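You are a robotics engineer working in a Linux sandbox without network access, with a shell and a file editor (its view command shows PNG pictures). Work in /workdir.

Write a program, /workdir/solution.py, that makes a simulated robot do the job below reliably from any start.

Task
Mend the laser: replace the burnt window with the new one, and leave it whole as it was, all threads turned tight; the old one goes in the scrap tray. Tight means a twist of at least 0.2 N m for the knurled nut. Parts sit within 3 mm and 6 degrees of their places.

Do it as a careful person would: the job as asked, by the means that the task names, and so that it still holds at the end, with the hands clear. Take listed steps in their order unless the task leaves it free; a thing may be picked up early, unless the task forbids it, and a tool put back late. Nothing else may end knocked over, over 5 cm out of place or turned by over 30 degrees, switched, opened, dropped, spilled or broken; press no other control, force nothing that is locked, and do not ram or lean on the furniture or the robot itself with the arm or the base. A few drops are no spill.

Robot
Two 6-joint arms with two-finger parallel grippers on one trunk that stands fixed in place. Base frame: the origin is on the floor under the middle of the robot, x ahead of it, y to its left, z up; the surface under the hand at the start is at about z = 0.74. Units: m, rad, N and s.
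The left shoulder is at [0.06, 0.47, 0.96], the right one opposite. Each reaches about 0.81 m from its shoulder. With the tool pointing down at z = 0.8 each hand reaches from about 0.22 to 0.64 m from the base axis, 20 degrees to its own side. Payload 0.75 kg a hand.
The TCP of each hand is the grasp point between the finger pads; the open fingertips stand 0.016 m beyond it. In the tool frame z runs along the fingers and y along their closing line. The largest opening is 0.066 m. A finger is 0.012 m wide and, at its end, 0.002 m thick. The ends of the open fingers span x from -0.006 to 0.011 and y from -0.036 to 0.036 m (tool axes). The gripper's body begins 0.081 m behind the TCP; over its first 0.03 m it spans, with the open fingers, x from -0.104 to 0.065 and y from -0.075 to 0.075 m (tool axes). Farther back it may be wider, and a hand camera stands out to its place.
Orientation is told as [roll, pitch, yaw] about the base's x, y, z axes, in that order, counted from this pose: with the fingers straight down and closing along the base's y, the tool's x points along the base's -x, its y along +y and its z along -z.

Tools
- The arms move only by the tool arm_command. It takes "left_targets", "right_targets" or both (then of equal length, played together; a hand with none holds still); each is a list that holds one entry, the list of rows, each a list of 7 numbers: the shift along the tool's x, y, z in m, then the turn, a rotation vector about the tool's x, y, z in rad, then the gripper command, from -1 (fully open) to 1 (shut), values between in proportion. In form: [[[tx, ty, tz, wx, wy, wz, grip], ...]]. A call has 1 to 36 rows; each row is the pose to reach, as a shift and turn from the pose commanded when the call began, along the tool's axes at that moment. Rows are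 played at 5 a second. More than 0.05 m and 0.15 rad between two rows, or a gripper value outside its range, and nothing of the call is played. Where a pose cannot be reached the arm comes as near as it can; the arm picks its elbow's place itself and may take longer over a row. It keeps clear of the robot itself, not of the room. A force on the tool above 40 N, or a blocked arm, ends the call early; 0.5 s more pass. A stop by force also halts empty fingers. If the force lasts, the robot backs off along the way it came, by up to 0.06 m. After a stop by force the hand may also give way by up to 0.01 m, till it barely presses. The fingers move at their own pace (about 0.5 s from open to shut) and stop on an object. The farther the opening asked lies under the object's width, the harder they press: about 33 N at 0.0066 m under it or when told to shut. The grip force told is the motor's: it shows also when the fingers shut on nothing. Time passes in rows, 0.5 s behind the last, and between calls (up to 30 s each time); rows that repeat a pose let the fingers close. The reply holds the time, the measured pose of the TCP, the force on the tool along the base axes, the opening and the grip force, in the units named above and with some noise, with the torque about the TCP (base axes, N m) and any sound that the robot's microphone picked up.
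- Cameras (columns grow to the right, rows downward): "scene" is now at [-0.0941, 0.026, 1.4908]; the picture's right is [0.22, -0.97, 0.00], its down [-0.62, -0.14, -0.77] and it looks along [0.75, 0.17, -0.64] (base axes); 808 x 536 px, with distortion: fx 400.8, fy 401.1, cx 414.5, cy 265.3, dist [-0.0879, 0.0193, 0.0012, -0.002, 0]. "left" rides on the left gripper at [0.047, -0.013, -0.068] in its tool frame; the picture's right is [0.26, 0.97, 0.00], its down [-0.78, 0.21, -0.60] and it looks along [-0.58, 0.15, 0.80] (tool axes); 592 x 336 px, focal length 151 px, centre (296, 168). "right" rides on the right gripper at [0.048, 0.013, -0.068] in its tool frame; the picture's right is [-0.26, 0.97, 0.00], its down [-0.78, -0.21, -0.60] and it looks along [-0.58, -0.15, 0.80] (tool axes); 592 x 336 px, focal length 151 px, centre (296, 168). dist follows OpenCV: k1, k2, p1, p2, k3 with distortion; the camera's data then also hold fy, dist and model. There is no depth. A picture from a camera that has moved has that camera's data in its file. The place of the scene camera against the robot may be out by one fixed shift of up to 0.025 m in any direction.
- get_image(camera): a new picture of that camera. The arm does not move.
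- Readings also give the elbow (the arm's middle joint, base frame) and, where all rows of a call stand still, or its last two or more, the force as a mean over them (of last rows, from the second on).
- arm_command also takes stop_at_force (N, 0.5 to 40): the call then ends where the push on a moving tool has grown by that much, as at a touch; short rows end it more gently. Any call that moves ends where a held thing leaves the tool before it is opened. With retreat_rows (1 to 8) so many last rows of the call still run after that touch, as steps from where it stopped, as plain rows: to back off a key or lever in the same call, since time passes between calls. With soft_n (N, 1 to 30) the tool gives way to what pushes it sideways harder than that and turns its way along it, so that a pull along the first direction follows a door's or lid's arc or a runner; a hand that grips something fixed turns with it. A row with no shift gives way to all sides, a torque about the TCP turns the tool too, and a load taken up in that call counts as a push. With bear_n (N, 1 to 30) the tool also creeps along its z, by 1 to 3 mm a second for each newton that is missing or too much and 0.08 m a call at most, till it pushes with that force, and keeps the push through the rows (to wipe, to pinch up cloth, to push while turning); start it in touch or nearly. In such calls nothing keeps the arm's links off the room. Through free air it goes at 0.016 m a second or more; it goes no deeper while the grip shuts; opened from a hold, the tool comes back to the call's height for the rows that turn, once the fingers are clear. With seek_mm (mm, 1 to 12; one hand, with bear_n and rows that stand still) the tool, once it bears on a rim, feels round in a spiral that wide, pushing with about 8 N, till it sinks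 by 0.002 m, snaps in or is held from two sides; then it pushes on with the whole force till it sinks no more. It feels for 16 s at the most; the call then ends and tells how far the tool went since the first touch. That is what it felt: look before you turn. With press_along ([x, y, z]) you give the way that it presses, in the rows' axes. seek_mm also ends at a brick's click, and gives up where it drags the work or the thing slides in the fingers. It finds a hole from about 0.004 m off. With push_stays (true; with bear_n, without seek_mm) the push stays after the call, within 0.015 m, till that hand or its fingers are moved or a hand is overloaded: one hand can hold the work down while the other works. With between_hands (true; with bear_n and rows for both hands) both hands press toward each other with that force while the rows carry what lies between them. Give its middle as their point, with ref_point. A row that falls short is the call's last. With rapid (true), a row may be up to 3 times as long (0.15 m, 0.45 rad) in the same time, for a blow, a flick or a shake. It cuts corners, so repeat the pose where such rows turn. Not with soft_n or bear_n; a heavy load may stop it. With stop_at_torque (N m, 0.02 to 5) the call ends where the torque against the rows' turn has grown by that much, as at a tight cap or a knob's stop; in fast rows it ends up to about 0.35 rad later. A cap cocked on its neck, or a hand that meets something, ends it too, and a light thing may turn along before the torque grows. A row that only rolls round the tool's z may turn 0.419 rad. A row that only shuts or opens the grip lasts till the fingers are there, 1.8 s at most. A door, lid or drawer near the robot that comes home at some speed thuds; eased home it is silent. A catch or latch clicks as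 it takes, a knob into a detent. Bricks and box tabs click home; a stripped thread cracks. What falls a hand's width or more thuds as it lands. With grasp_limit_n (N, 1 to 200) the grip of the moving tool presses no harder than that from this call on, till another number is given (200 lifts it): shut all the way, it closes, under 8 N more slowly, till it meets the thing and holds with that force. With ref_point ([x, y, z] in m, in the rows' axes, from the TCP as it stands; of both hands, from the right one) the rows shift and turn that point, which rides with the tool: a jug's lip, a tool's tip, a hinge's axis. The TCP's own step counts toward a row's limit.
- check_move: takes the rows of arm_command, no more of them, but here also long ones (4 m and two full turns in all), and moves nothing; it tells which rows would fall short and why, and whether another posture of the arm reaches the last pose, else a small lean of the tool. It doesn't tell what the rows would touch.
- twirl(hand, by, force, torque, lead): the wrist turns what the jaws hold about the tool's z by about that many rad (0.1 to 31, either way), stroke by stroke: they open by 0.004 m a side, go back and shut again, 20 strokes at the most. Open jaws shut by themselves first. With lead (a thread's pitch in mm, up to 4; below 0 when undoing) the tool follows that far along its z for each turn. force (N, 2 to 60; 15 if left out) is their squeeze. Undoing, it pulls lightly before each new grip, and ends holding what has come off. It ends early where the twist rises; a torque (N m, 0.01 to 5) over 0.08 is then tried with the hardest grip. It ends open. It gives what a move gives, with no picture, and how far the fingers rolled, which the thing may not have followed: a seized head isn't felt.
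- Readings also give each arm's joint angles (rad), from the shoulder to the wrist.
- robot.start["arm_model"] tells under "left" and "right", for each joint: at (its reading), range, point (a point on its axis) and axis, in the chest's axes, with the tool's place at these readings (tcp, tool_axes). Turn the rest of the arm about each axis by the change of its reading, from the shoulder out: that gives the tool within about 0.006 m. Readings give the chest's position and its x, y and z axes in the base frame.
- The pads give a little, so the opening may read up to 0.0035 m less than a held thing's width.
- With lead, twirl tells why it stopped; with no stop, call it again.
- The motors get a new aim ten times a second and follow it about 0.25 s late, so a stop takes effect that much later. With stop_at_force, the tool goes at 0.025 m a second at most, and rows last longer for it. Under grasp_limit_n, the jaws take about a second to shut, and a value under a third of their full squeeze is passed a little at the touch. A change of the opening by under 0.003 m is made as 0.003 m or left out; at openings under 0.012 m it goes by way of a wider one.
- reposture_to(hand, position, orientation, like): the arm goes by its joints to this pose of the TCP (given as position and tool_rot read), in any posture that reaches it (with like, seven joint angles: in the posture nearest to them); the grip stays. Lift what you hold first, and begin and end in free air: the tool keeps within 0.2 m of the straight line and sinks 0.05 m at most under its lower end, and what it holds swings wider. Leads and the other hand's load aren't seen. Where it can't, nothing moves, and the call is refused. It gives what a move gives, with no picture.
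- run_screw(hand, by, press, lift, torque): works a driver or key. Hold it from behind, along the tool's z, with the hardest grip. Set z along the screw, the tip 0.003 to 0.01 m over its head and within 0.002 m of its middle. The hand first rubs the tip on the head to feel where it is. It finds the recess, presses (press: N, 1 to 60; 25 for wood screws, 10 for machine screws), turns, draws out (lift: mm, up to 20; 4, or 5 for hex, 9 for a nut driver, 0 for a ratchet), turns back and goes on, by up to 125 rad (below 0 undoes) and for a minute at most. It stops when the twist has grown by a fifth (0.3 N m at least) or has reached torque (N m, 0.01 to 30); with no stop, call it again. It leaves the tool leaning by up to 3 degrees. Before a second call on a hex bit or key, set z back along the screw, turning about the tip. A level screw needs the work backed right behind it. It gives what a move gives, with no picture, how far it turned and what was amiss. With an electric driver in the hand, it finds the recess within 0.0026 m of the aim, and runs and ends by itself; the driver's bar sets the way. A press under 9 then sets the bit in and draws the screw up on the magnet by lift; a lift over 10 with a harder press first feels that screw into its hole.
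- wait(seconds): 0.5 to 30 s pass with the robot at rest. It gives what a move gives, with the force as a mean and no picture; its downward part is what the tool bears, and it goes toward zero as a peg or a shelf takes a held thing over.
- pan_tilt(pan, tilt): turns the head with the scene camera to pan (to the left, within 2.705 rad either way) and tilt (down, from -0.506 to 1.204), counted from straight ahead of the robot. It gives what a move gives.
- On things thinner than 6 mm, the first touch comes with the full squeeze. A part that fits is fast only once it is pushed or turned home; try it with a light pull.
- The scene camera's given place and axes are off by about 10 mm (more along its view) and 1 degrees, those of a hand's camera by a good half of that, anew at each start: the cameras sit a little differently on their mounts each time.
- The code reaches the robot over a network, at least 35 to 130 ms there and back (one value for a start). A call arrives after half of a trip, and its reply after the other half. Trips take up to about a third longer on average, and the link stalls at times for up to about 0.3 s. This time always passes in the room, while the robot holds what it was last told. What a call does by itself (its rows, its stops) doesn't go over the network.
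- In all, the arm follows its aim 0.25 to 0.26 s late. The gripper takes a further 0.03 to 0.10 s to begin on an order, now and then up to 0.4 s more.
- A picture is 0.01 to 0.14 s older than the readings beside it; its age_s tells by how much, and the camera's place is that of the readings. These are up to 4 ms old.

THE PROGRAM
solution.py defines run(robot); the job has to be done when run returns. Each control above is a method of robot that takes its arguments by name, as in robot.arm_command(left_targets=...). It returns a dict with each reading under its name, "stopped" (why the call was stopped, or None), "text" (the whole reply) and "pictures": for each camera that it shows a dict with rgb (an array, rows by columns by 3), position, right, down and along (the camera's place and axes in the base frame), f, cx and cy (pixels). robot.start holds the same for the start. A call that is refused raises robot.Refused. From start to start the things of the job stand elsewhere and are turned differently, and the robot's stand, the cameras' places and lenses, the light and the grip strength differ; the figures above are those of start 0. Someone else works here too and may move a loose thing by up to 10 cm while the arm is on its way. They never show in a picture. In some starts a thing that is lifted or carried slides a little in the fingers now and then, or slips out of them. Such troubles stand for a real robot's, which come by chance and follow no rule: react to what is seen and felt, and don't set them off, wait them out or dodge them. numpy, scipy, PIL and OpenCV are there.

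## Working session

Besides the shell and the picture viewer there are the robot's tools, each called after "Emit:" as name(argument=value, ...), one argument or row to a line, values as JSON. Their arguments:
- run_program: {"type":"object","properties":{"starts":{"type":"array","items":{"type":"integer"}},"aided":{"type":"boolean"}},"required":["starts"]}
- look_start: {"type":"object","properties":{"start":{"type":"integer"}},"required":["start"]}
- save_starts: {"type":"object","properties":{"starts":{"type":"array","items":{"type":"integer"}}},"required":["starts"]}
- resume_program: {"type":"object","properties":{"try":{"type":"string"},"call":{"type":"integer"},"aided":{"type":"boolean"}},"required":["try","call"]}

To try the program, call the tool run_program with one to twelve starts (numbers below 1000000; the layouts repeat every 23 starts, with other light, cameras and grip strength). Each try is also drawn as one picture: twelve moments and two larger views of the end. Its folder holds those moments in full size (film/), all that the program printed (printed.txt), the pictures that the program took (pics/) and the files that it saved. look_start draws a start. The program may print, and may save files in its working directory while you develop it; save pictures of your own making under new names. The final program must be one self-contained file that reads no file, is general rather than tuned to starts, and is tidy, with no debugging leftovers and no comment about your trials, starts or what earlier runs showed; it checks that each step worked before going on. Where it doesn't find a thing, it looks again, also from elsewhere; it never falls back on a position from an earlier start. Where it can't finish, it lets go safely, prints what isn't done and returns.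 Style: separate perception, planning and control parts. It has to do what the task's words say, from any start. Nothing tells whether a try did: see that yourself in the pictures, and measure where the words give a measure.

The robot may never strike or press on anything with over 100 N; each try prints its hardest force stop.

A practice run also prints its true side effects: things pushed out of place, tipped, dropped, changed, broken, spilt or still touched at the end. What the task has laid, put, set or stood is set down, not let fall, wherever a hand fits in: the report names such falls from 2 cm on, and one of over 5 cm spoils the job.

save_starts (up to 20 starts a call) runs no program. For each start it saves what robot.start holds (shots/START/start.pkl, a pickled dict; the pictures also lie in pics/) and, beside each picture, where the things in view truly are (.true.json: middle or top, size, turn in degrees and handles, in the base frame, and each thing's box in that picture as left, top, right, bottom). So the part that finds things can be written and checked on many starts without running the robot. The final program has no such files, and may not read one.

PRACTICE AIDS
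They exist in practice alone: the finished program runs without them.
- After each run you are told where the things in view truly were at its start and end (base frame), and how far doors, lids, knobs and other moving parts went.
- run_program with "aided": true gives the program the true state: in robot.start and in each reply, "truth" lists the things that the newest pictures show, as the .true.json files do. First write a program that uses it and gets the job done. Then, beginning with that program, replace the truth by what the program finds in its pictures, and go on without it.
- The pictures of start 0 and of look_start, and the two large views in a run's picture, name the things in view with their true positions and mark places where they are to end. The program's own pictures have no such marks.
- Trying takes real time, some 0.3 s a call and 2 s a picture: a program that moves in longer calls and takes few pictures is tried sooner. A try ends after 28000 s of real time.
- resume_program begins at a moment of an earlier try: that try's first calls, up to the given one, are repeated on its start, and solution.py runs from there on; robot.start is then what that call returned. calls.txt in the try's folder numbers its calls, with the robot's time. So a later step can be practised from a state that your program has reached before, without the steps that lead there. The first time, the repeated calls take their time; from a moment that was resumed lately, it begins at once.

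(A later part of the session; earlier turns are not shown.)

View /tmp/a.png

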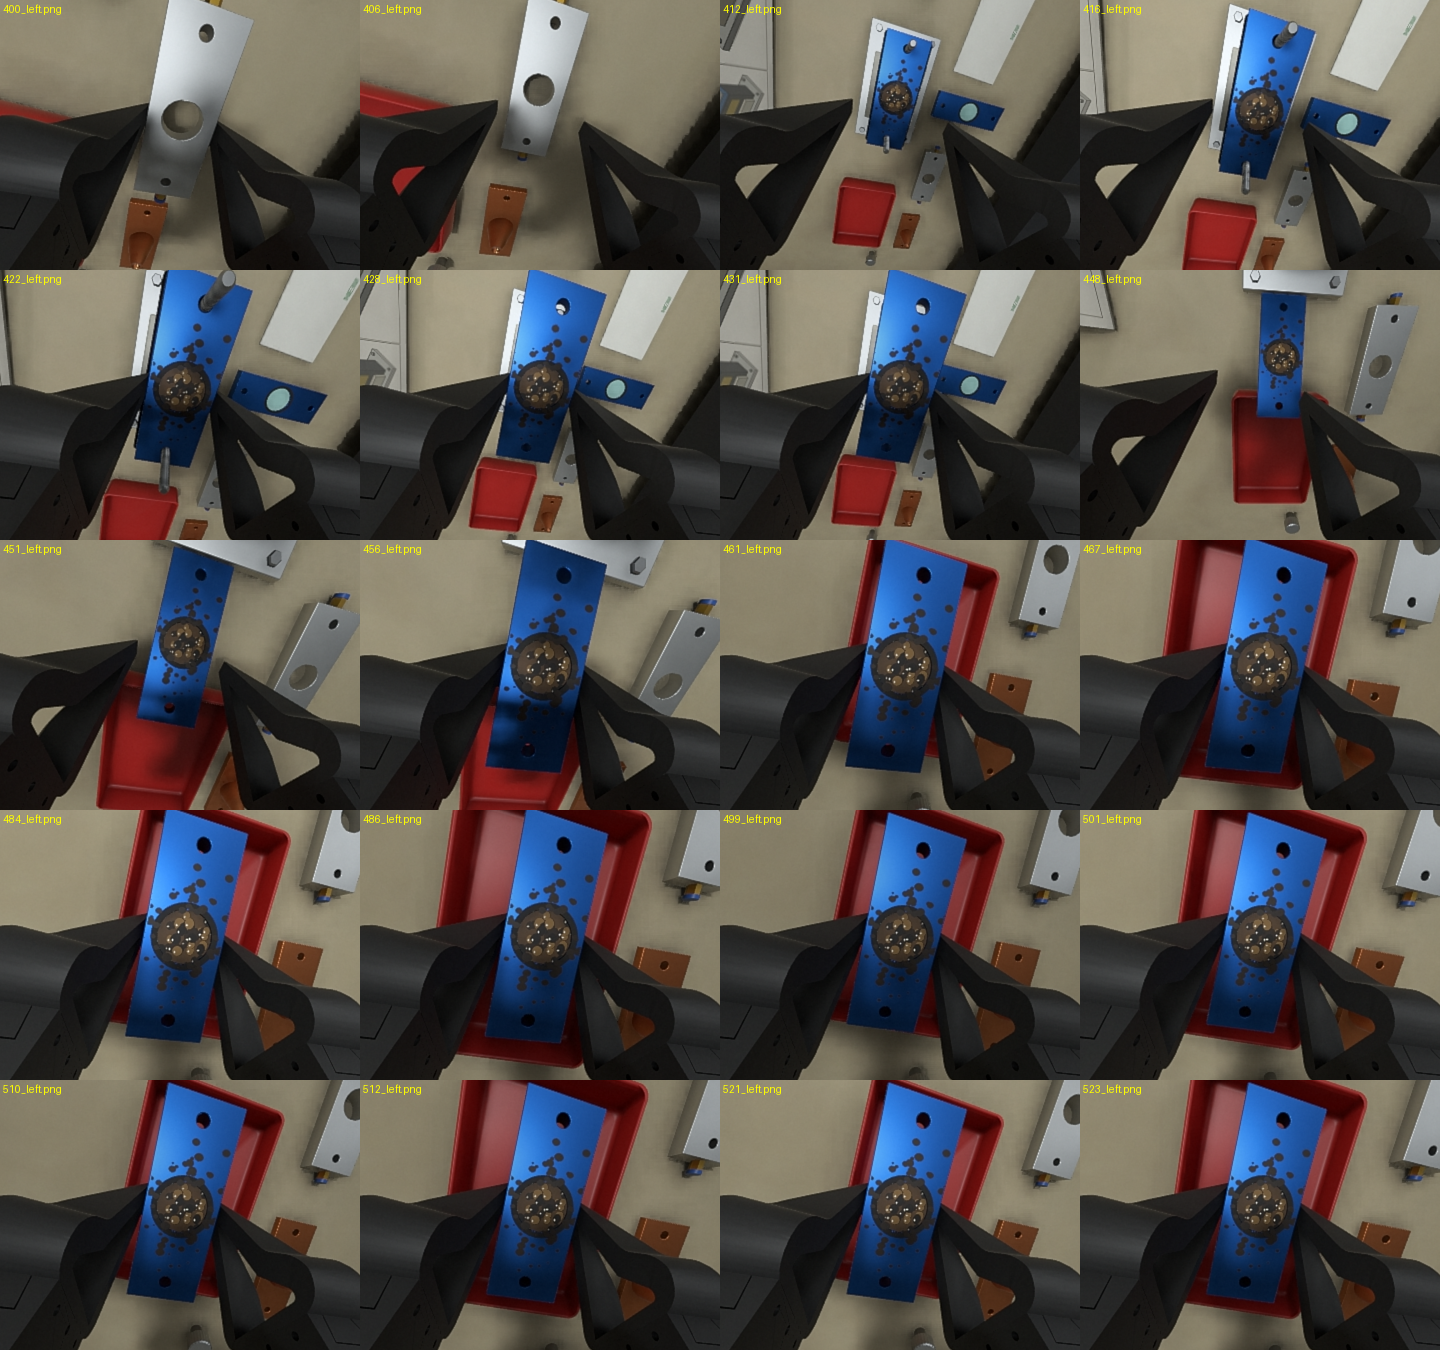

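View /tmp/b.png

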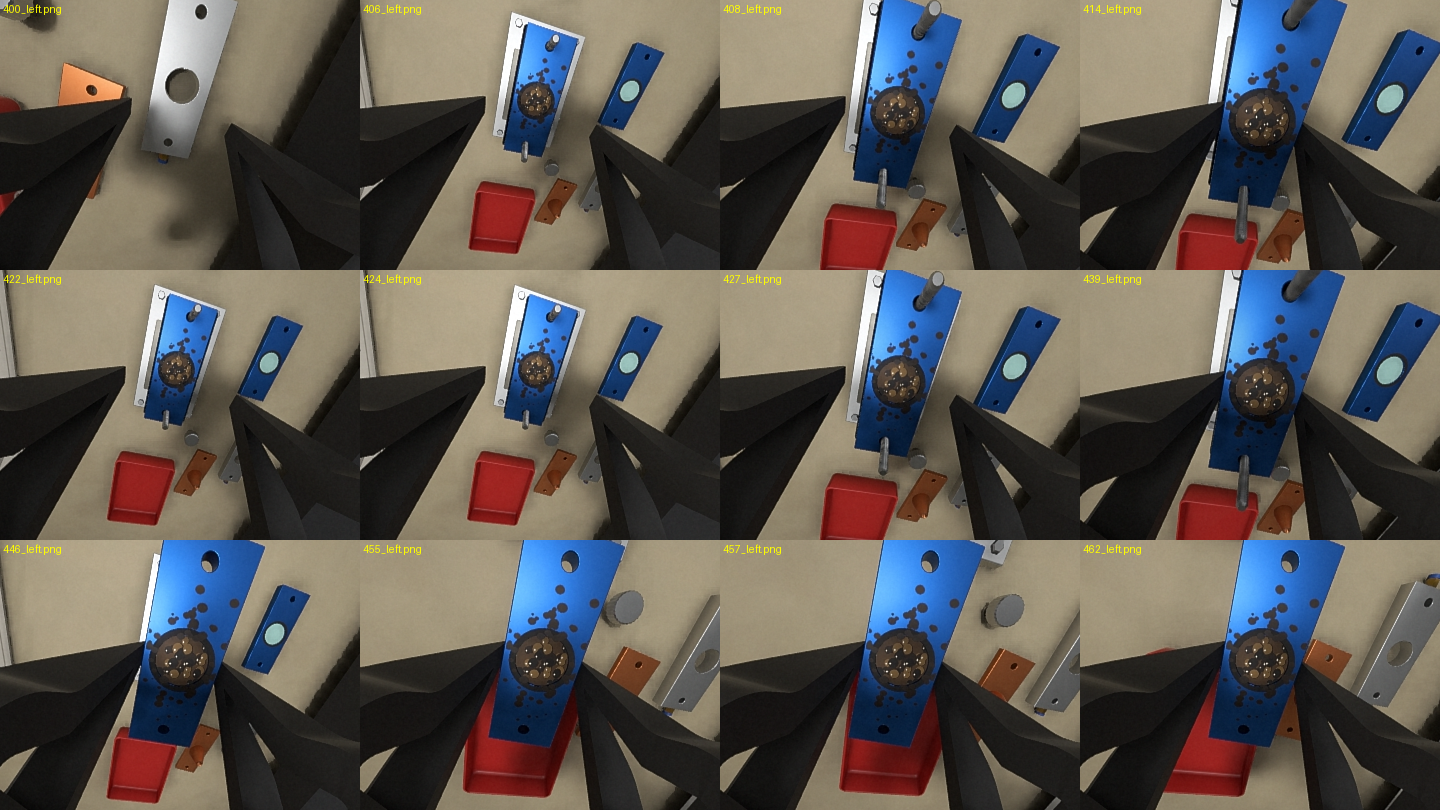

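```bash
cd /workdir; sed -n 1,262p dev/src/d_survey.py; ls runs/073_start495/pics/*scene.png runs/073_start485/pics/*scene.png | tr '\n' ' ' | sed 's#runs/073_start##g; s#/pics##g; s#_scene.png##g'
```

```text
# ======================================================================
# Perception: finding things by their colour, and the cameras on the hands
# ======================================================================

class Overview:
    """A view laid out on a level grid, its colours taken relative to the table's."""

    STEP = 3 * MM
    CORNER = np.array([0.15, -0.6])
    CELLS = np.stack(np.meshgrid(np.arange(190), np.arange(420), indexing="ij"), -1) * STEP + CORNER
    # Beyond these cells are the leaflet, with its pictures of the parts, and the next table.
    WORKPLACE = (CELLS[..., 0] < 0.62) & (abs(CELLS[..., 1]) < 0.54)
    RIM = 11 * MM

    def __init__(self, view):
        self.view = view
        self.logs = np.log(cv2.GaussianBlur(view.rgb.astype(np.float32), (0, 0), 0.6) + 8)
        self.table = np.zeros(3, np.float32)
        colours, seen = self.layer(0)
        lit = seen & (abs(self.CELLS - (0.42, 0)) < (0.2, 0.5)).all(axis=2) & (colours[..., 2] > np.log(45))
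        if lit.any():
            self.table = np.median(colours[lit], axis=0)

    def sample(self, points):
        """Redness, blueness and brightness at rows of points, and which are in sight."""
        at = self.view.project(points).astype(np.float32)
        r, g, b = cv2.split(cv2.remap(self.logs, at[..., 0], at[..., 1], cv2.INTER_LINEAR))
        seen = self.view.shows(points.reshape(-1, 3)).reshape(r.shape)
        return np.dstack([r - g, b - g, (r + g + b) / 3]) - self.table, seen

    def layer(self, height):
        return self.sample(np.dstack([self.CELLS, np.full(self.CELLS.shape[:2], TABLE_Z + height)]))

    def bare_table(self):
        """Which cells show nothing but the table."""
        colours, seen = self.layer(0)
        return seen & bare(cv2.blur(colours, (3, 3)))

    def patch(self, T, half, height):
        """The colours seen on a level patch of a thing."""
        points = grid(np.linspace(-half[0], half[0], 9), np.linspace(-half[1], half[1], 15), [height])
        colours, seen = self.sample(carry(T, points)[None])
        return colours[seen]

    def shows(self, kind, T):
        """Whether the colour of that kind shows at a pose. On its edge, a plate may show it on the crest alone."""
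        patches = [self.patch(T, np.array(kind.half) * 0.7, kind.level)]
        if kind is not NUT and on_edge(T):
            middle = thickness(kind) / 2
            crest = pose((np.copysign(PLATE_X, T[2, 0]), 0, middle), turn((0, np.pi / 2, 0)))
            patches.append(self.patch(T @ crest, (0.5 * middle, 0.7 * PLATE_Y), 0))
        return any(len(colours) > 10 and kind.colour(colours).mean() > 0.4 for colours in patches)

    def is_clear(self, T):
        """Whether a window shows the green of clear glass, not soot."""
        colours = self.patch(T, (6 * MM, 6 * MM), WINDOW.height)
        return len(colours) > 10 and glassy(colours).mean() > 0.5

    def shows_fitting(self, T):
        """Whether a brass fitting of the air jet block shows right under the nearer end of a nozzle."""
        end = np.copysign(FITTING_Y, carry(inverse(T), self.view.camera[:3, 3])[1])
        colours = self.patch(T @ pose((0, end, 0)), (2.5 * MM, 1.5 * MM), FITTING_Z)
        return len(colours) > 10 and brass(colours).mean() > 0.25

    def novelty(self, earlier, height):
        """How much each cell differs both from its surroundings and from an earlier overview, soft shadows aside."""
        now, before = (overview.layer(height)[0] * (2, 2, 1) for overview in (self, earlier))
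        details = [np.linalg.norm(layer - cv2.blur(layer, (21, 21)), axis=2) for layer in (now, now - before)]
        return ramp(np.minimum(*details), 0.08, 0.24)

    def search(self, kind, height=0.0, count=4, least=0.4, earlier=None):
        """The poses at which a patch of that kind's outline stands out, the best first.

        It stands out by its colour, or by being new since an earlier overview.
        """
        colours, seen = self.layer(height + kind.level)
        match = kind.colour(colours) if earlier is None else self.novelty(earlier, height + kind.level)
        match, seen = (match * seen).astype(np.float32), seen.astype(np.float32)
        spill = min(kind.level, kind.height - kind.level)
        reach = int(np.hypot(*np.add(kind.half, spill + self.RIM)) / self.STEP)
        around = np.stack(np.mgrid[-reach:reach + 1, -reach:reach + 1], -1) * self.STEP
        yaws = [0.0] if kind is NUT else np.arange(-90, 90, 5) * DEG
        merits = []
        for yaw in yaws:
            local = around @ turn(UP * yaw)[:2, :2]
            beyond = np.linalg.norm(local, axis=2) - NUT_RADIUS if kind is NUT else (abs(local) - kind.half).max(axis=2)
            inner = ramp(beyond, self.STEP / 2, -self.STEP / 2)
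            rim = ramp(beyond, 0, 2 * spill) * (beyond < spill + self.RIM)
            means = []
            for mask, share in ((inner, 0.6), (rim, 0.5)):
                mask = (mask / mask.sum()).astype(np.float32)
                means.append(cv2.filter2D(match, -1, mask) / np.maximum(cv2.filter2D(seen, -1, mask), share))
            merits.append(means[0] - 1.5 * means[1])
        merit, best_yaw = np.max(merits, axis=0) * self.WORKPLACE, np.argmax(merits, axis=0)
        found = []
        while len(found) < count and merit.max() > least:
            cell = np.unravel_index(merit.argmax(), merit.shape)
            found.append(level_pose((*self.CELLS[cell], TABLE_Z + height), yaws[best_yaw[cell]]))
            merit[np.linalg.norm(self.CELLS - self.CELLS[cell], axis=2) < kind.half[1] + self.RIM] = 0
        return found

    def centred(self, kind, guess):
        """A level guess, moved to the middle of the patch of colour around it and turned along that."""
        colours, seen = self.layer(guess[2, 3] - TABLE_Z + 18 * MM)
        cells = self.CELLS[seen & (kind.colour(colours) > 0.5)]
        for _ in range(4):
            near = cells[(abs((cells - guess[:2, 3]) @ guess[:2, :2]) < np.add(kind.half, 0.018)).all(axis=1)]
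            if len(near) < 10:
                break
            across = np.linalg.eigh(np.cov(near.T))[1][:, 0]
            guess = level_pose((*near.mean(axis=0), guess[2, 3]), np.arctan2(across[1], across[0]))
        return guess


def fit_thing(view, shape, T, doubt, tries=4, least=0.55):
    """The pose of a thing that is expected at T, or None if it does not show there."""
    fit = Fit(view, [(shape, T)], T, doubt, tries)
    return fit.motion @ T if fit.score > least and fit.count >= 20 else None


def fit_loose(view, kind, T, doubt, tries, marks=20):
    """How well a loose part shows near T with at least so many marks, and its pose; doubt is told in level axes."""
    shape = FALLEN_NUT if kind is NUT and not upright(T) else kind.shape
    fit = Fit(view, [(shape, T)], level_pose(carry(T, UP * kind.level), yaw_of(T)), doubt, tries)
    return fit.score * (fit.count >= marks), fit.motion @ T


def follow(view, part, distance, angle):
    """Brings the pose of a loose part up to date; tells whether it showed near the old one."""
    kind, tipping = part.kind, 0.01 if part.kind in (NUT, TRAY) else 0.04
    # A nut is too small to tell its distance. In a flat line of sight, an error of pitch shows as one of height.
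    flatness = 1 - unit(view.camera[:3, 3] - part.pose[:3, 3])[2] ** 2
    height = max(MM if kind is NUT else 3 * MM, distance * flatness)
    score, seen = fit_loose(view, kind, part.pose, [tipping, tipping, angle, distance, distance, height], 8)
    # A nut may mirror the table, so its outline alone will do if that fits well.
    coloured = kind is TRAY or kind is NUT and score > 0.62 or Overview(view).shows(kind, seen)
    if score < (0.4 if kind is NUT else 0.46) or not coloured:
        return False
    part.pose = seen
    return True


def attitudes(kind):
    """The ways in which a part may have come to rest."""
    if kind is NUT:
        lying = [level_pose((0, 0, 0), yaw) @ resting(NUT, (tilt, 0, 0))
                 for tilt, yaw in grid((PROPPED, np.pi / 2), np.arange(0, 360, 30) * DEG)]
        return [resting(NUT, (0, 0, 0)), resting(NUT, (np.pi, 0, 0))] + lying
    rolls = (0.35, 0.75, 1.2, np.pi / 2) + (2.08,) * (kind is NOZZLE)
    spins = [(0, roll, 0) for roll in rolls] + [(pitch, 0, 0) for pitch in (0.2, 0.55)]
    return [resting(kind, (0, 0, 0))] + [resting(kind, way * np.array(spin)) for spin in spins for way in (1, -1)]


def lies_over(point, half, T):
    """Whether a point is over the oblong with that half outline about a pose."""
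    return (abs(carry(inverse(T), point)[:2]) < half).all()


def fit_fallen(view, part, guess, laser, flats):
    """The likeliest poses of a part that has come to rest anyhow near a level guess, each after its score.

    A nut may lie on one of the flats, each given by half its outline, its height and its pose.
    """
    overview, kind = Overview(view), part.kind
    near = [T for T in overview.search(kind, guess[2, 3] - TABLE_Z) if apart(T, guess) < 0.045]
    guess = min(near, key=lambda T: apart(T, guess), default=guess)
    if kind is NUT:
        grounds = {max([guess[2, 3]] + [TABLE_Z + top for half, top, T in flats if lies_over(point, half, T)])
                   for point in ring_marks(guess[:3, 3], 8 * MM, 6)[0]}
        doubt = [0.03, 0.03, 0.15, 4 * MM, 4 * MM, 3 * MM]
        fits = [fit_loose(view, kind, pose((*guess[:2, 3], ground)) @ A, doubt, 4, 40)
                for ground in grounds for A in attitudes(kind)]
    else:
        middle, doubt = overview.centred(kind, guess), [0.09, 0.15, 0.08, 7 * MM, 10 * MM, 6 * MM]
        starts = [middle @ resting(kind, (0, 0, 0))] if near else []
        starts += [(guess if near and not on_edge(A) else middle) @ A for A in attitudes(kind)]
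        starts += [guess @ A for A in attitudes(kind) if abs(A[2, 0]) > 0.99]
        fits = [fit_loose(view, kind, start, doubt, 6, 50) for start in starts]

    def likely(score, T):
        foot = np.r_[carry(T, UP * kind.level)[:2], lowest(kind, T) + 4 * MM]
        sunk = foot[2] < TABLE_Z - 10 * MM or not on_edge(T) and clearance([(BODY[:3], laser)], foot[None]) < 0
        if sunk or score < (0.4 if kind is NUT else 0.5):
            return False
        if kind is NUT:
            return foot[2] < TABLE_Z + 0.04 or lies_over(foot, (PLATE_X, PLATE_Y), laser)
        return overview.shows(kind, T) and (not part.clean or on_edge(T) or overview.is_clear(T))
    return sorted((fit for fit in fits if likely(*fit)), key=lambda fit: -fit[0])[:5]


def agreement(views, T):
    """How well a nut at about T shows in all of several views, each of which may be a little off."""
    pivot, doubt = level_pose(carry(T, UP * NUT.level)), [0.02, 0.02, 0.05, 4 * MM, 4 * MM, 2 * MM]
    fits = [Fit(view, [(FALLEN_NUT, T)], pivot, doubt) for view in views]
    # The few marks of an upright nut also fit one that stands on its head, so that one gets a start.
    return np.mean([fit.score if fit.count >= 30 else 0.45 for fit in fits]) + 0.08 * (tilt_of(T) > 2.5)


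def suspects(view, earlier, part, others, heights, last):
    """Level poses at which a view shows what may be a part, each with the trust it earns: 1 where it plainly lies so.

    others are the things known to be elsewhere. What has a nut's size and is new
    since an earlier view comes first, then good likenesses near the last known
    place, at any of the heights. Faint ones count too: a plate on its edge shows
    little. Nothing is plain where a hand has already failed to pick it up.
    """
    view.screens += swollen(others, 4 * MM)
    overview, kind = Overview(view), part.kind
    found = [(0.0, pose(last[:3, 3]), 0.0)] if kind is NUT and last[2, 3] < TABLE_Z + 0.01 else []
    fresh = overview.search(kind, least=0.45, earlier=Overview(earlier)) if earlier and kind is NUT else []
    for height in heights:
        for guess in overview.search(kind, height, least=0.4 if kind in (NUT, TRAY) else 0.22):
            score, T = fit_loose(view, kind, guess, [0.03, 0.04, 0.08, 6 * MM, 6 * MM, 3 * MM], 6)
            plain = kind is not NUT and score > (0.4 if kind is TRAY else 0.58) and tilt_of(T) < 0.14 and not height
            plain = plain and (kind is not WINDOW or overview.is_clear(T) == part.clean)
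            plain = plain and all(apart(T, tool) > 0.03 for tool in part.tried)
            guess = level_pose((*T[:2, 3], TABLE_Z), yaw_of(T)) if plain else guess
            found.append((apart(guess, last) - 0.3 * score - plain, guess, float(plain)))
    found.sort(key=lambda suspect: suspect[0])
    return [(guess, 0.1) for guess in fresh] + [suspect[1:] for suspect in found]


def unchanged(view, earlier, part, T, share=0.7):
    """Whether that share of a part's place at T is in sight, and looks as in an earlier view, if there is one."""
    points = carry(T, part.underside + UP * part.kind.level)
    x, y = np.round(view.project(points[view.shows(points)])).astype(int).T
    if earlier is None or len(x) < share * len(points):
        return False
    return (abs(view.tone[y, x] - earlier.tone[y, x]).max(axis=1) > 0.08).mean() < 0.1


class Scout:
    """The scene camera, set right by the laser."""

    def __init__(self, robot):
        self.robot, self.error = robot, np.eye(4)

    def view(self):
        picture = self.robot.get_image(camera="scene")["pictures"]["scene"]
        return View(picture, self.error @ camera_pose(picture), [PLATFORM])

    def find_laser(self, things, seat):
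        """The pose of the whole laser, given in its own frame with the seat of its nozzle."""
        for pan in (0.0, 0.3, -0.3):
            self.robot.pan_tilt(pan=pan, tilt=0.82)
            view = self.view()
            for guess in Overview(view).search(NOZZLE, seat[2, 3]):
                guess = guess @ inverse(seat)
                fit = Fit(view, [(shape, guess @ T) for shape, T in things], guess,
                          [0.01, 0.01, 0.06, 10 * MM, 7 * MM, 10 * MM], 6)
                if fit.score > 0.58:
                    seen = fit.motion @ guess
                    laser = level_pose((*seen[:2, 3], TABLE_Z), yaw_of(seen))
                    self.error = laser @ inverse(seen) @ self.error
                    return laser
        raise Trouble("the laser is not in sight")


class Eye:
    """The camera on a hand. Its fingers tell how it is mounted, the laser where the hand truly is."""

    def __init__(self, robot, arm):
485/000 485/008 485/064 485/065 485/101 485/102 485/215 485/328 485/369 485/441 485/442 485/443 485/444 485/481 485/496 485/507 485/518 485/529 485/540 495/000 495/008 495/063 495/064 495/106 495/107 495/205 495/336 495/365 495/366 495/367 495/368 495/468 495/469 495/470 495/473 495/474 495/475 495/478 495/479 495/480 495/483 495/484 495/485 495/488 495/489 495/490 
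```

Emit:
save_starts(
  starts=[485,495],
)

```text
shots/485: start.pkl, pics/000_scene.true.json, pics/000_right.true.json, pics/000_left.true.json
shots/495: start.pkl, pics/000_scene.true.json, pics/000_right.true.json, pics/000_left.true.json
```

```bash
cd /workdir; ls dev dev/src; wc -l dev/src/*.py; cmp solution.py dev/solution_073.py && echo same; cat /tmp/r466.py
```

```text
dev:
Ts.pkl
cams6.pkl
dbg.py
dbg2.py
dbg3.py
dbg4.py
dbg5.py
dbg6.py
dbg7.py
dbg8.py
ed.py
ev.sh
exp1.py
exp2.py
exp3.py
fing.pkl
fing.py
fing2.py
fr.py
fr2.py
fr3.py
g.pkl
geo1.py
geo2.py
geo3.py
he.py
kin.py
lib0.py
mk.sh
mont.py
mount.pkl
pnp0.py
rl.py
solution_064.py
solution_070.py
solution_073.py
src
src_042
src_045
src_047
src_048
src_052
src_057
src_063
src_067
src_070
src_073
src_old
st.py
st2.py
t1.py
t_fall.py
t_new.py
t_nut.py
t_plan.py
t_room.py
t_sight.py
t_state.py
tr.sh
trk.py
x0.py
x1.py
x2.py
x3.py
zoom.py

dev/src:
a_geom.py
b_model.py
c_view.py
d_survey.py
e_chain.py
e_plan.py
f_arm.py
g_hand.py
h_job.py
   243 dev/src/a_geom.py
   165 dev/src/b_model.py
   210 dev/src/c_view.py
   290 dev/src/d_survey.py
   133 dev/src/e_chain.py
   357 dev/src/e_plan.py
   201 dev/src/f_arm.py
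   568 dev/src/g_hand.py
   337 dev/src/h_job.py
  2504 total
same
exec(open('/workdir/dev/rl.py').read())
start=pickle.load(open('/workdir/shots/466/start.pkl','rb'))
fs=sorted(glob.glob('/workdir/runs/070_start466/pics/*_left.png'),key=lambda f:int(os.path.basename(f).split('_')[0]))
F={int(os.path.basename(f).split('_')[0]):f for f in fs}
class R:
    start=start; Refused=KeyError
    def get_image(s,camera): return dict(pictures={camera:s.p})
r=R(); b=Bench(); h=Hand(r,'left',b)
nom=inverse(h.arm.reading)@camera_pose(start['pictures']['left'])
def at(n,op):
    r.p=dict(json.load(open(F[n][:-3]+'json')),rgb=np.array(Image.open(F[n]).convert('RGB')))
    h.arm.reading=camera_pose(r.p)@inverse(nom); h.arm.opening=op
ns=sorted(F); at(ns[1],0.0661); print(ns[:4],h.eye.calibrate(), (inverse(nom)@h.eye.mount)[:3,3]*1000)
b.burnt.seated=False; b.new.seated=True
b.nuts[1].seated=False
b.place_laser(pose((0.493,0.11,0.74)))
nut=b.nuts[1]
at(653,0.05); 
for k in range(3):
    v=h.eye.view(); print(h.eye.sight(v,b.laser_things(),0.05,0.009,tries=20), h.arm.offset*1000, turn_of(h.arm.twist)/DEG)
h.load=nut; T=h._on_nut(nut,1); h.hold=inverse(T)@b.seat(nut)
for n in [n for n in ns if 682<=n<=1076]:
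    if 1030<n<1060: continue
    at(n,0.0243)
    big=n in (682,770,860,951,1061)
    try:
        if big:
            for k in range(2): h._check_hold()
            h._sight_stud(h._sight(0.02,4*MM),nut)
        else: h._sight(0.008,1.5*MM)
    except Trouble as e: print(n,e); continue
    P=h.arm.tool@h.hold
    print(n,'camz %.1f'%(r.p['position'][2]*1000),'rise %.1f'%((P[2,3]-TABLE_Z-THREAD_START)*1000),'apart %.1f'%(apart(P,b.seat(nut))*1000),'hold',h.hold[:3,3]*1000,'off',h.arm.offset*1000)
```

```bash
cd /workdir; cat dev/src/d_survey.py
```

```text
# ======================================================================
# Perception: finding things by their colour, and the cameras on the hands
# ======================================================================

class Overview:
    """A view laid out on a level grid, its colours taken relative to the table's."""

    STEP = 3 * MM
    CORNER = np.array([0.15, -0.6])
    CELLS = np.stack(np.meshgrid(np.arange(190), np.arange(420), indexing="ij"), -1) * STEP + CORNER
    # Beyond these cells are the leaflet, with its pictures of the parts, and the next table.
    WORKPLACE = (CELLS[..., 0] < 0.62) & (abs(CELLS[..., 1]) < 0.54)
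    RIM = 11 * MM

    def __init__(self, view):
        self.view = view
        self.logs = np.log(cv2.GaussianBlur(view.rgb.astype(np.float32), (0, 0), 0.6) + 8)
        self.table = np.zeros(3, np.float32)
        colours, seen = self.layer(0)
        lit = seen & (abs(self.CELLS - (0.42, 0)) < (0.2, 0.5)).all(axis=2) & (colours[..., 2] > np.log(45))
        if lit.any():
            self.table = np.median(colours[lit], axis=0)

    def sample(self, points):
        """Redness, blueness and brightness at rows of points, and which are in sight."""
        at = self.view.project(points).astype(np.float32)
        r, g, b = cv2.split(cv2.remap(self.logs, at[..., 0], at[..., 1], cv2.INTER_LINEAR))
        seen = self.view.shows(points.reshape(-1, 3)).reshape(r.shape)
        return np.dstack([r - g, b - g, (r + g + b) / 3]) - self.table, seen

    def layer(self, height):
        return self.sample(np.dstack([self.CELLS, np.full(self.CELLS.shape[:2], TABLE_Z + height)]))

    def bare_table(self):
        """Which cells show nothing but the table."""
        colours, seen = self.layer(0)
        return seen & bare(cv2.blur(colours, (3, 3)))

    def patch(self, T, half, height):
        """The colours seen on a level patch of a thing."""
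        points = grid(np.linspace(-half[0], half[0], 9), np.linspace(-half[1], half[1], 15), [height])
        colours, seen = self.sample(carry(T, points)[None])
        return colours[seen]

    def shows(self, kind, T):
        """Whether the colour of that kind shows at a pose. On its edge, a plate may show it on the crest alone."""
        patches = [self.patch(T, np.array(kind.half) * 0.7, kind.level)]
        if kind is not NUT and on_edge(T):
            middle = thickness(kind) / 2
            crest = pose((np.copysign(PLATE_X, T[2, 0]), 0, middle), turn((0, np.pi / 2, 0)))
            patches.append(self.patch(T @ crest, (0.5 * middle, 0.7 * PLATE_Y), 0))
        return any(len(colours) > 10 and kind.colour(colours).mean() > 0.4 for colours in patches)

    def is_clear(self, T):
        """Whether a window shows the green of clear glass, not soot."""
        colours = self.patch(T, (6 * MM, 6 * MM), WINDOW.height)
        return len(colours) > 10 and glassy(colours).mean() > 0.5

    def shows_fitting(self, T):
        """Whether a brass fitting of the air jet block shows right under the nearer end of a nozzle."""
        end = np.copysign(FITTING_Y, carry(inverse(T), self.view.camera[:3, 3])[1])
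        colours = self.patch(T @ pose((0, end, 0)), (2.5 * MM, 1.5 * MM), FITTING_Z)
        return len(colours) > 10 and brass(colours).mean() > 0.25

    def novelty(self, earlier, height):
        """How much each cell differs both from its surroundings and from an earlier overview, soft shadows aside."""
        now, before = (overview.layer(height)[0] * (2, 2, 1) for overview in (self, earlier))
        details = [np.linalg.norm(layer - cv2.blur(layer, (21, 21)), axis=2) for layer in (now, now - before)]
        return ramp(np.minimum(*details), 0.08, 0.24)

    def search(self, kind, height=0.0, count=4, least=0.4, earlier=None):
        """The poses at which a patch of that kind's outline stands out, the best first.

        It stands out by its colour, or by being new since an earlier overview.
        """
        colours, seen = self.layer(height + kind.level)
        match = kind.colour(colours) if earlier is None else self.novelty(earlier, height + kind.level)
        match, seen = (match * seen).astype(np.float32), seen.astype(np.float32)
        spill = min(kind.level, kind.height - kind.level)
        reach = int(np.hypot(*np.add(kind.half, spill + self.RIM)) / self.STEP)
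        around = np.stack(np.mgrid[-reach:reach + 1, -reach:reach + 1], -1) * self.STEP
        yaws = [0.0] if kind is NUT else np.arange(-90, 90, 5) * DEG
        merits = []
        for yaw in yaws:
            local = around @ turn(UP * yaw)[:2, :2]
            beyond = np.linalg.norm(local, axis=2) - NUT_RADIUS if kind is NUT else (abs(local) - kind.half).max(axis=2)
            inner = ramp(beyond, self.STEP / 2, -self.STEP / 2)
            rim = ramp(beyond, 0, 2 * spill) * (beyond < spill + self.RIM)
            means = []
            for mask, share in ((inner, 0.6), (rim, 0.5)):
                mask = (mask / mask.sum()).astype(np.float32)
                means.append(cv2.filter2D(match, -1, mask) / np.maximum(cv2.filter2D(seen, -1, mask), share))
            merits.append(means[0] - 1.5 * means[1])
        merit, best_yaw = np.max(merits, axis=0) * self.WORKPLACE, np.argmax(merits, axis=0)
        found = []
        while len(found) < count and merit.max() > least:
            cell = np.unravel_index(merit.argmax(), merit.shape)
            found.append(level_pose((*self.CELLS[cell], TABLE_Z + height), yaws[best_yaw[cell]]))
            merit[np.linalg.norm(self.CELLS - self.CELLS[cell], axis=2) < kind.half[1] + self.RIM] = 0
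        return found

    def centred(self, kind, guess):
        """A level guess, moved to the middle of the patch of colour around it and turned along that."""
        colours, seen = self.layer(guess[2, 3] - TABLE_Z + 18 * MM)
        cells = self.CELLS[seen & (kind.colour(colours) > 0.5)]
        for _ in range(4):
            near = cells[(abs((cells - guess[:2, 3]) @ guess[:2, :2]) < np.add(kind.half, 0.018)).all(axis=1)]
            if len(near) < 10:
                break
            across = np.linalg.eigh(np.cov(near.T))[1][:, 0]
            guess = level_pose((*near.mean(axis=0), guess[2, 3]), np.arctan2(across[1], across[0]))
        return guess


def fit_thing(view, shape, T, doubt, tries=4, least=0.55):
    """The pose of a thing that is expected at T, or None if it does not show there."""
    fit = Fit(view, [(shape, T)], T, doubt, tries)
    return fit.motion @ T if fit.score > least and fit.count >= 20 else None


def fit_loose(view, kind, T, doubt, tries, marks=20):
    """How well a loose part shows near T with at least so many marks, and its pose; doubt is told in level axes."""
    shape = FALLEN_NUT if kind is NUT and not upright(T) else kind.shape
    fit = Fit(view, [(shape, T)], level_pose(carry(T, UP * kind.level), yaw_of(T)), doubt, tries)
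    return fit.score * (fit.count >= marks), fit.motion @ T


def follow(view, part, distance, angle):
    """Brings the pose of a loose part up to date; tells whether it showed near the old one."""
    kind, tipping = part.kind, 0.01 if part.kind in (NUT, TRAY) else 0.04
    # A nut is too small to tell its distance. In a flat line of sight, an error of pitch shows as one of height.
    flatness = 1 - unit(view.camera[:3, 3] - part.pose[:3, 3])[2] ** 2
    height = max(MM if kind is NUT else 3 * MM, distance * flatness)
    score, seen = fit_loose(view, kind, part.pose, [tipping, tipping, angle, distance, distance, height], 8)
    # A nut may mirror the table, so its outline alone will do if that fits well.
    coloured = kind is TRAY or kind is NUT and score > 0.62 or Overview(view).shows(kind, seen)
    if score < (0.4 if kind is NUT else 0.46) or not coloured:
        return False
    part.pose = seen
    return True


def attitudes(kind):
    """The ways in which a part may have come to rest."""
    if kind is NUT:
        lying = [level_pose((0, 0, 0), yaw) @ resting(NUT, (tilt, 0, 0))
                 for tilt, yaw in grid((PROPPED, np.pi / 2), np.arange(0, 360, 30) * DEG)]
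        return [resting(NUT, (0, 0, 0)), resting(NUT, (np.pi, 0, 0))] + lying
    rolls = (0.35, 0.75, 1.2, np.pi / 2) + (2.08,) * (kind is NOZZLE)
    spins = [(0, roll, 0) for roll in rolls] + [(pitch, 0, 0) for pitch in (0.2, 0.55)]
    return [resting(kind, (0, 0, 0))] + [resting(kind, way * np.array(spin)) for spin in spins for way in (1, -1)]


def lies_over(point, half, T):
    """Whether a point is over the oblong with that half outline about a pose."""
    return (abs(carry(inverse(T), point)[:2]) < half).all()


def fit_fallen(view, part, guess, laser, flats):
    """The likeliest poses of a part that has come to rest anyhow near a level guess, each after its score.

    A nut may lie on one of the flats, each given by half its outline, its height and its pose.
    """
    overview, kind = Overview(view), part.kind
    near = [T for T in overview.search(kind, guess[2, 3] - TABLE_Z) if apart(T, guess) < 0.045]
    guess = min(near, key=lambda T: apart(T, guess), default=guess)
    if kind is NUT:
        grounds = {max([guess[2, 3]] + [TABLE_Z + top for half, top, T in flats if lies_over(point, half, T)])
                   for point in ring_marks(guess[:3, 3], 8 * MM, 6)[0]}
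        doubt = [0.03, 0.03, 0.15, 4 * MM, 4 * MM, 3 * MM]
        fits = [fit_loose(view, kind, pose((*guess[:2, 3], ground)) @ A, doubt, 4, 40)
                for ground in grounds for A in attitudes(kind)]
    else:
        middle, doubt = overview.centred(kind, guess), [0.09, 0.15, 0.08, 7 * MM, 10 * MM, 6 * MM]
        starts = [middle @ resting(kind, (0, 0, 0))] if near else []
        starts += [(guess if near and not on_edge(A) else middle) @ A for A in attitudes(kind)]
        starts += [guess @ A for A in attitudes(kind) if abs(A[2, 0]) > 0.99]
        fits = [fit_loose(view, kind, start, doubt, 6, 50) for start in starts]

    def likely(score, T):
        foot = np.r_[carry(T, UP * kind.level)[:2], lowest(kind, T) + 4 * MM]
        sunk = foot[2] < TABLE_Z - 10 * MM or not on_edge(T) and clearance([(BODY[:3], laser)], foot[None]) < 0
        if sunk or score < (0.4 if kind is NUT else 0.5):
            return False
        if kind is NUT:
            return foot[2] < TABLE_Z + 0.04 or lies_over(foot, (PLATE_X, PLATE_Y), laser)
        return overview.shows(kind, T) and (not part.clean or on_edge(T) or overview.is_clear(T))
    return sorted((fit for fit in fits if likely(*fit)), key=lambda fit: -fit[0])[:5]


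def agreement(views, T):
    """How well a nut at about T shows in all of several views, each of which may be a little off."""
    pivot, doubt = level_pose(carry(T, UP * NUT.level)), [0.02, 0.02, 0.05, 4 * MM, 4 * MM, 2 * MM]
    fits = [Fit(view, [(FALLEN_NUT, T)], pivot, doubt) for view in views]
    # The few marks of an upright nut also fit one that stands on its head, so that one gets a start.
    return np.mean([fit.score if fit.count >= 30 else 0.45 for fit in fits]) + 0.08 * (tilt_of(T) > 2.5)


def suspects(view, earlier, part, others, heights, last):
    """Level poses at which a view shows what may be a part, each with the trust it earns: 1 where it plainly lies so.

    others are the things known to be elsewhere. What has a nut's size and is new
    since an earlier view comes first, then good likenesses near the last known
    place, at any of the heights. Faint ones count too: a plate on its edge shows
    little. Nothing is plain where a hand has already failed to pick it up.
    """
    view.screens += swollen(others, 4 * MM)
    overview, kind = Overview(view), part.kind
    found = [(0.0, pose(last[:3, 3]), 0.0)] if kind is NUT and last[2, 3] < TABLE_Z + 0.01 else []
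    fresh = overview.search(kind, least=0.45, earlier=Overview(earlier)) if earlier and kind is NUT else []
    for height in heights:
        for guess in overview.search(kind, height, least=0.4 if kind in (NUT, TRAY) else 0.22):
            score, T = fit_loose(view, kind, guess, [0.03, 0.04, 0.08, 6 * MM, 6 * MM, 3 * MM], 6)
            plain = kind is not NUT and score > (0.4 if kind is TRAY else 0.58) and tilt_of(T) < 0.14 and not height
            plain = plain and (kind is not WINDOW or overview.is_clear(T) == part.clean)
            plain = plain and all(apart(T, tool) > 0.03 for tool in part.tried)
            guess = level_pose((*T[:2, 3], TABLE_Z), yaw_of(T)) if plain else guess
            found.append((apart(guess, last) - 0.3 * score - plain, guess, float(plain)))
    found.sort(key=lambda suspect: suspect[0])
    return [(guess, 0.1) for guess in fresh] + [suspect[1:] for suspect in found]


def unchanged(view, earlier, part, T, share=0.7):
    """Whether that share of a part's place at T is in sight, and looks as in an earlier view, if there is one."""
    points = carry(T, part.underside + UP * part.kind.level)
    x, y = np.round(view.project(points[view.shows(points)])).astype(int).T
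    if earlier is None or len(x) < share * len(points):
        return False
    return (abs(view.tone[y, x] - earlier.tone[y, x]).max(axis=1) > 0.08).mean() < 0.1


class Scout:
    """The scene camera, set right by the laser."""

    def __init__(self, robot):
        self.robot, self.error = robot, np.eye(4)

    def view(self):
        picture = self.robot.get_image(camera="scene")["pictures"]["scene"]
        return View(picture, self.error @ camera_pose(picture), [PLATFORM])

    def find_laser(self, things, seat):
        """The pose of the whole laser, given in its own frame with the seat of its nozzle."""
        for pan in (0.0, 0.3, -0.3):
            self.robot.pan_tilt(pan=pan, tilt=0.82)
            view = self.view()
            for guess in Overview(view).search(NOZZLE, seat[2, 3]):
                guess = guess @ inverse(seat)
                fit = Fit(view, [(shape, guess @ T) for shape, T in things], guess,
                          [0.01, 0.01, 0.06, 10 * MM, 7 * MM, 10 * MM], 6)
                if fit.score > 0.58:
                    seen = fit.motion @ guess
                    laser = level_pose((*seen[:2, 3], TABLE_Z), yaw_of(seen))
                    self.error = laser @ inverse(seen) @ self.error
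                    return laser
        raise Trouble("the laser is not in sight")


class Eye:
    """The camera on a hand. Its fingers tell how it is mounted, the laser where the hand truly is."""

    def __init__(self, robot, arm):
        self.robot, self.arm, self.mount = robot, arm, None

    def _picture(self):
        return self.robot.get_image(camera=self.arm.side)["pictures"][self.arm.side]

    def calibrate(self):
        picture = self._picture()
        view = View(picture, inverse(self.arm.reading) @ camera_pose(picture))
        fit = FingerFit(view, self.arm.opening, [0.006] * 3 + [4 * MM, 4 * MM, 10 * MM])
        if fit.score > 0.75:
            self.mount = inverse(fit.motion) @ view.camera
        return self.mount is not None

    def view(self):
        tool = self.arm.tool
        return View(self._picture(), tool @ self.mount, [(finger_shape(max(self.arm.opening, 0)), tool), PLATFORM])

    def sight(self, view, things, angle, distance, tries=3, height=None):
        """Corrects the arm's pose by things whose places are known; tells whether they showed."""
        tool = self.arm.tool
        fit = Fit(view, things, pose(tool[:3, 3]), [angle] * 3 + [distance, distance, height or distance], tries)
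        if fit.score < 0.55 or fit.count < 15:
            return False
        self.arm.believe(inverse(fit.motion) @ tool)
        view.correct(inverse(fit.motion))
        return True
```

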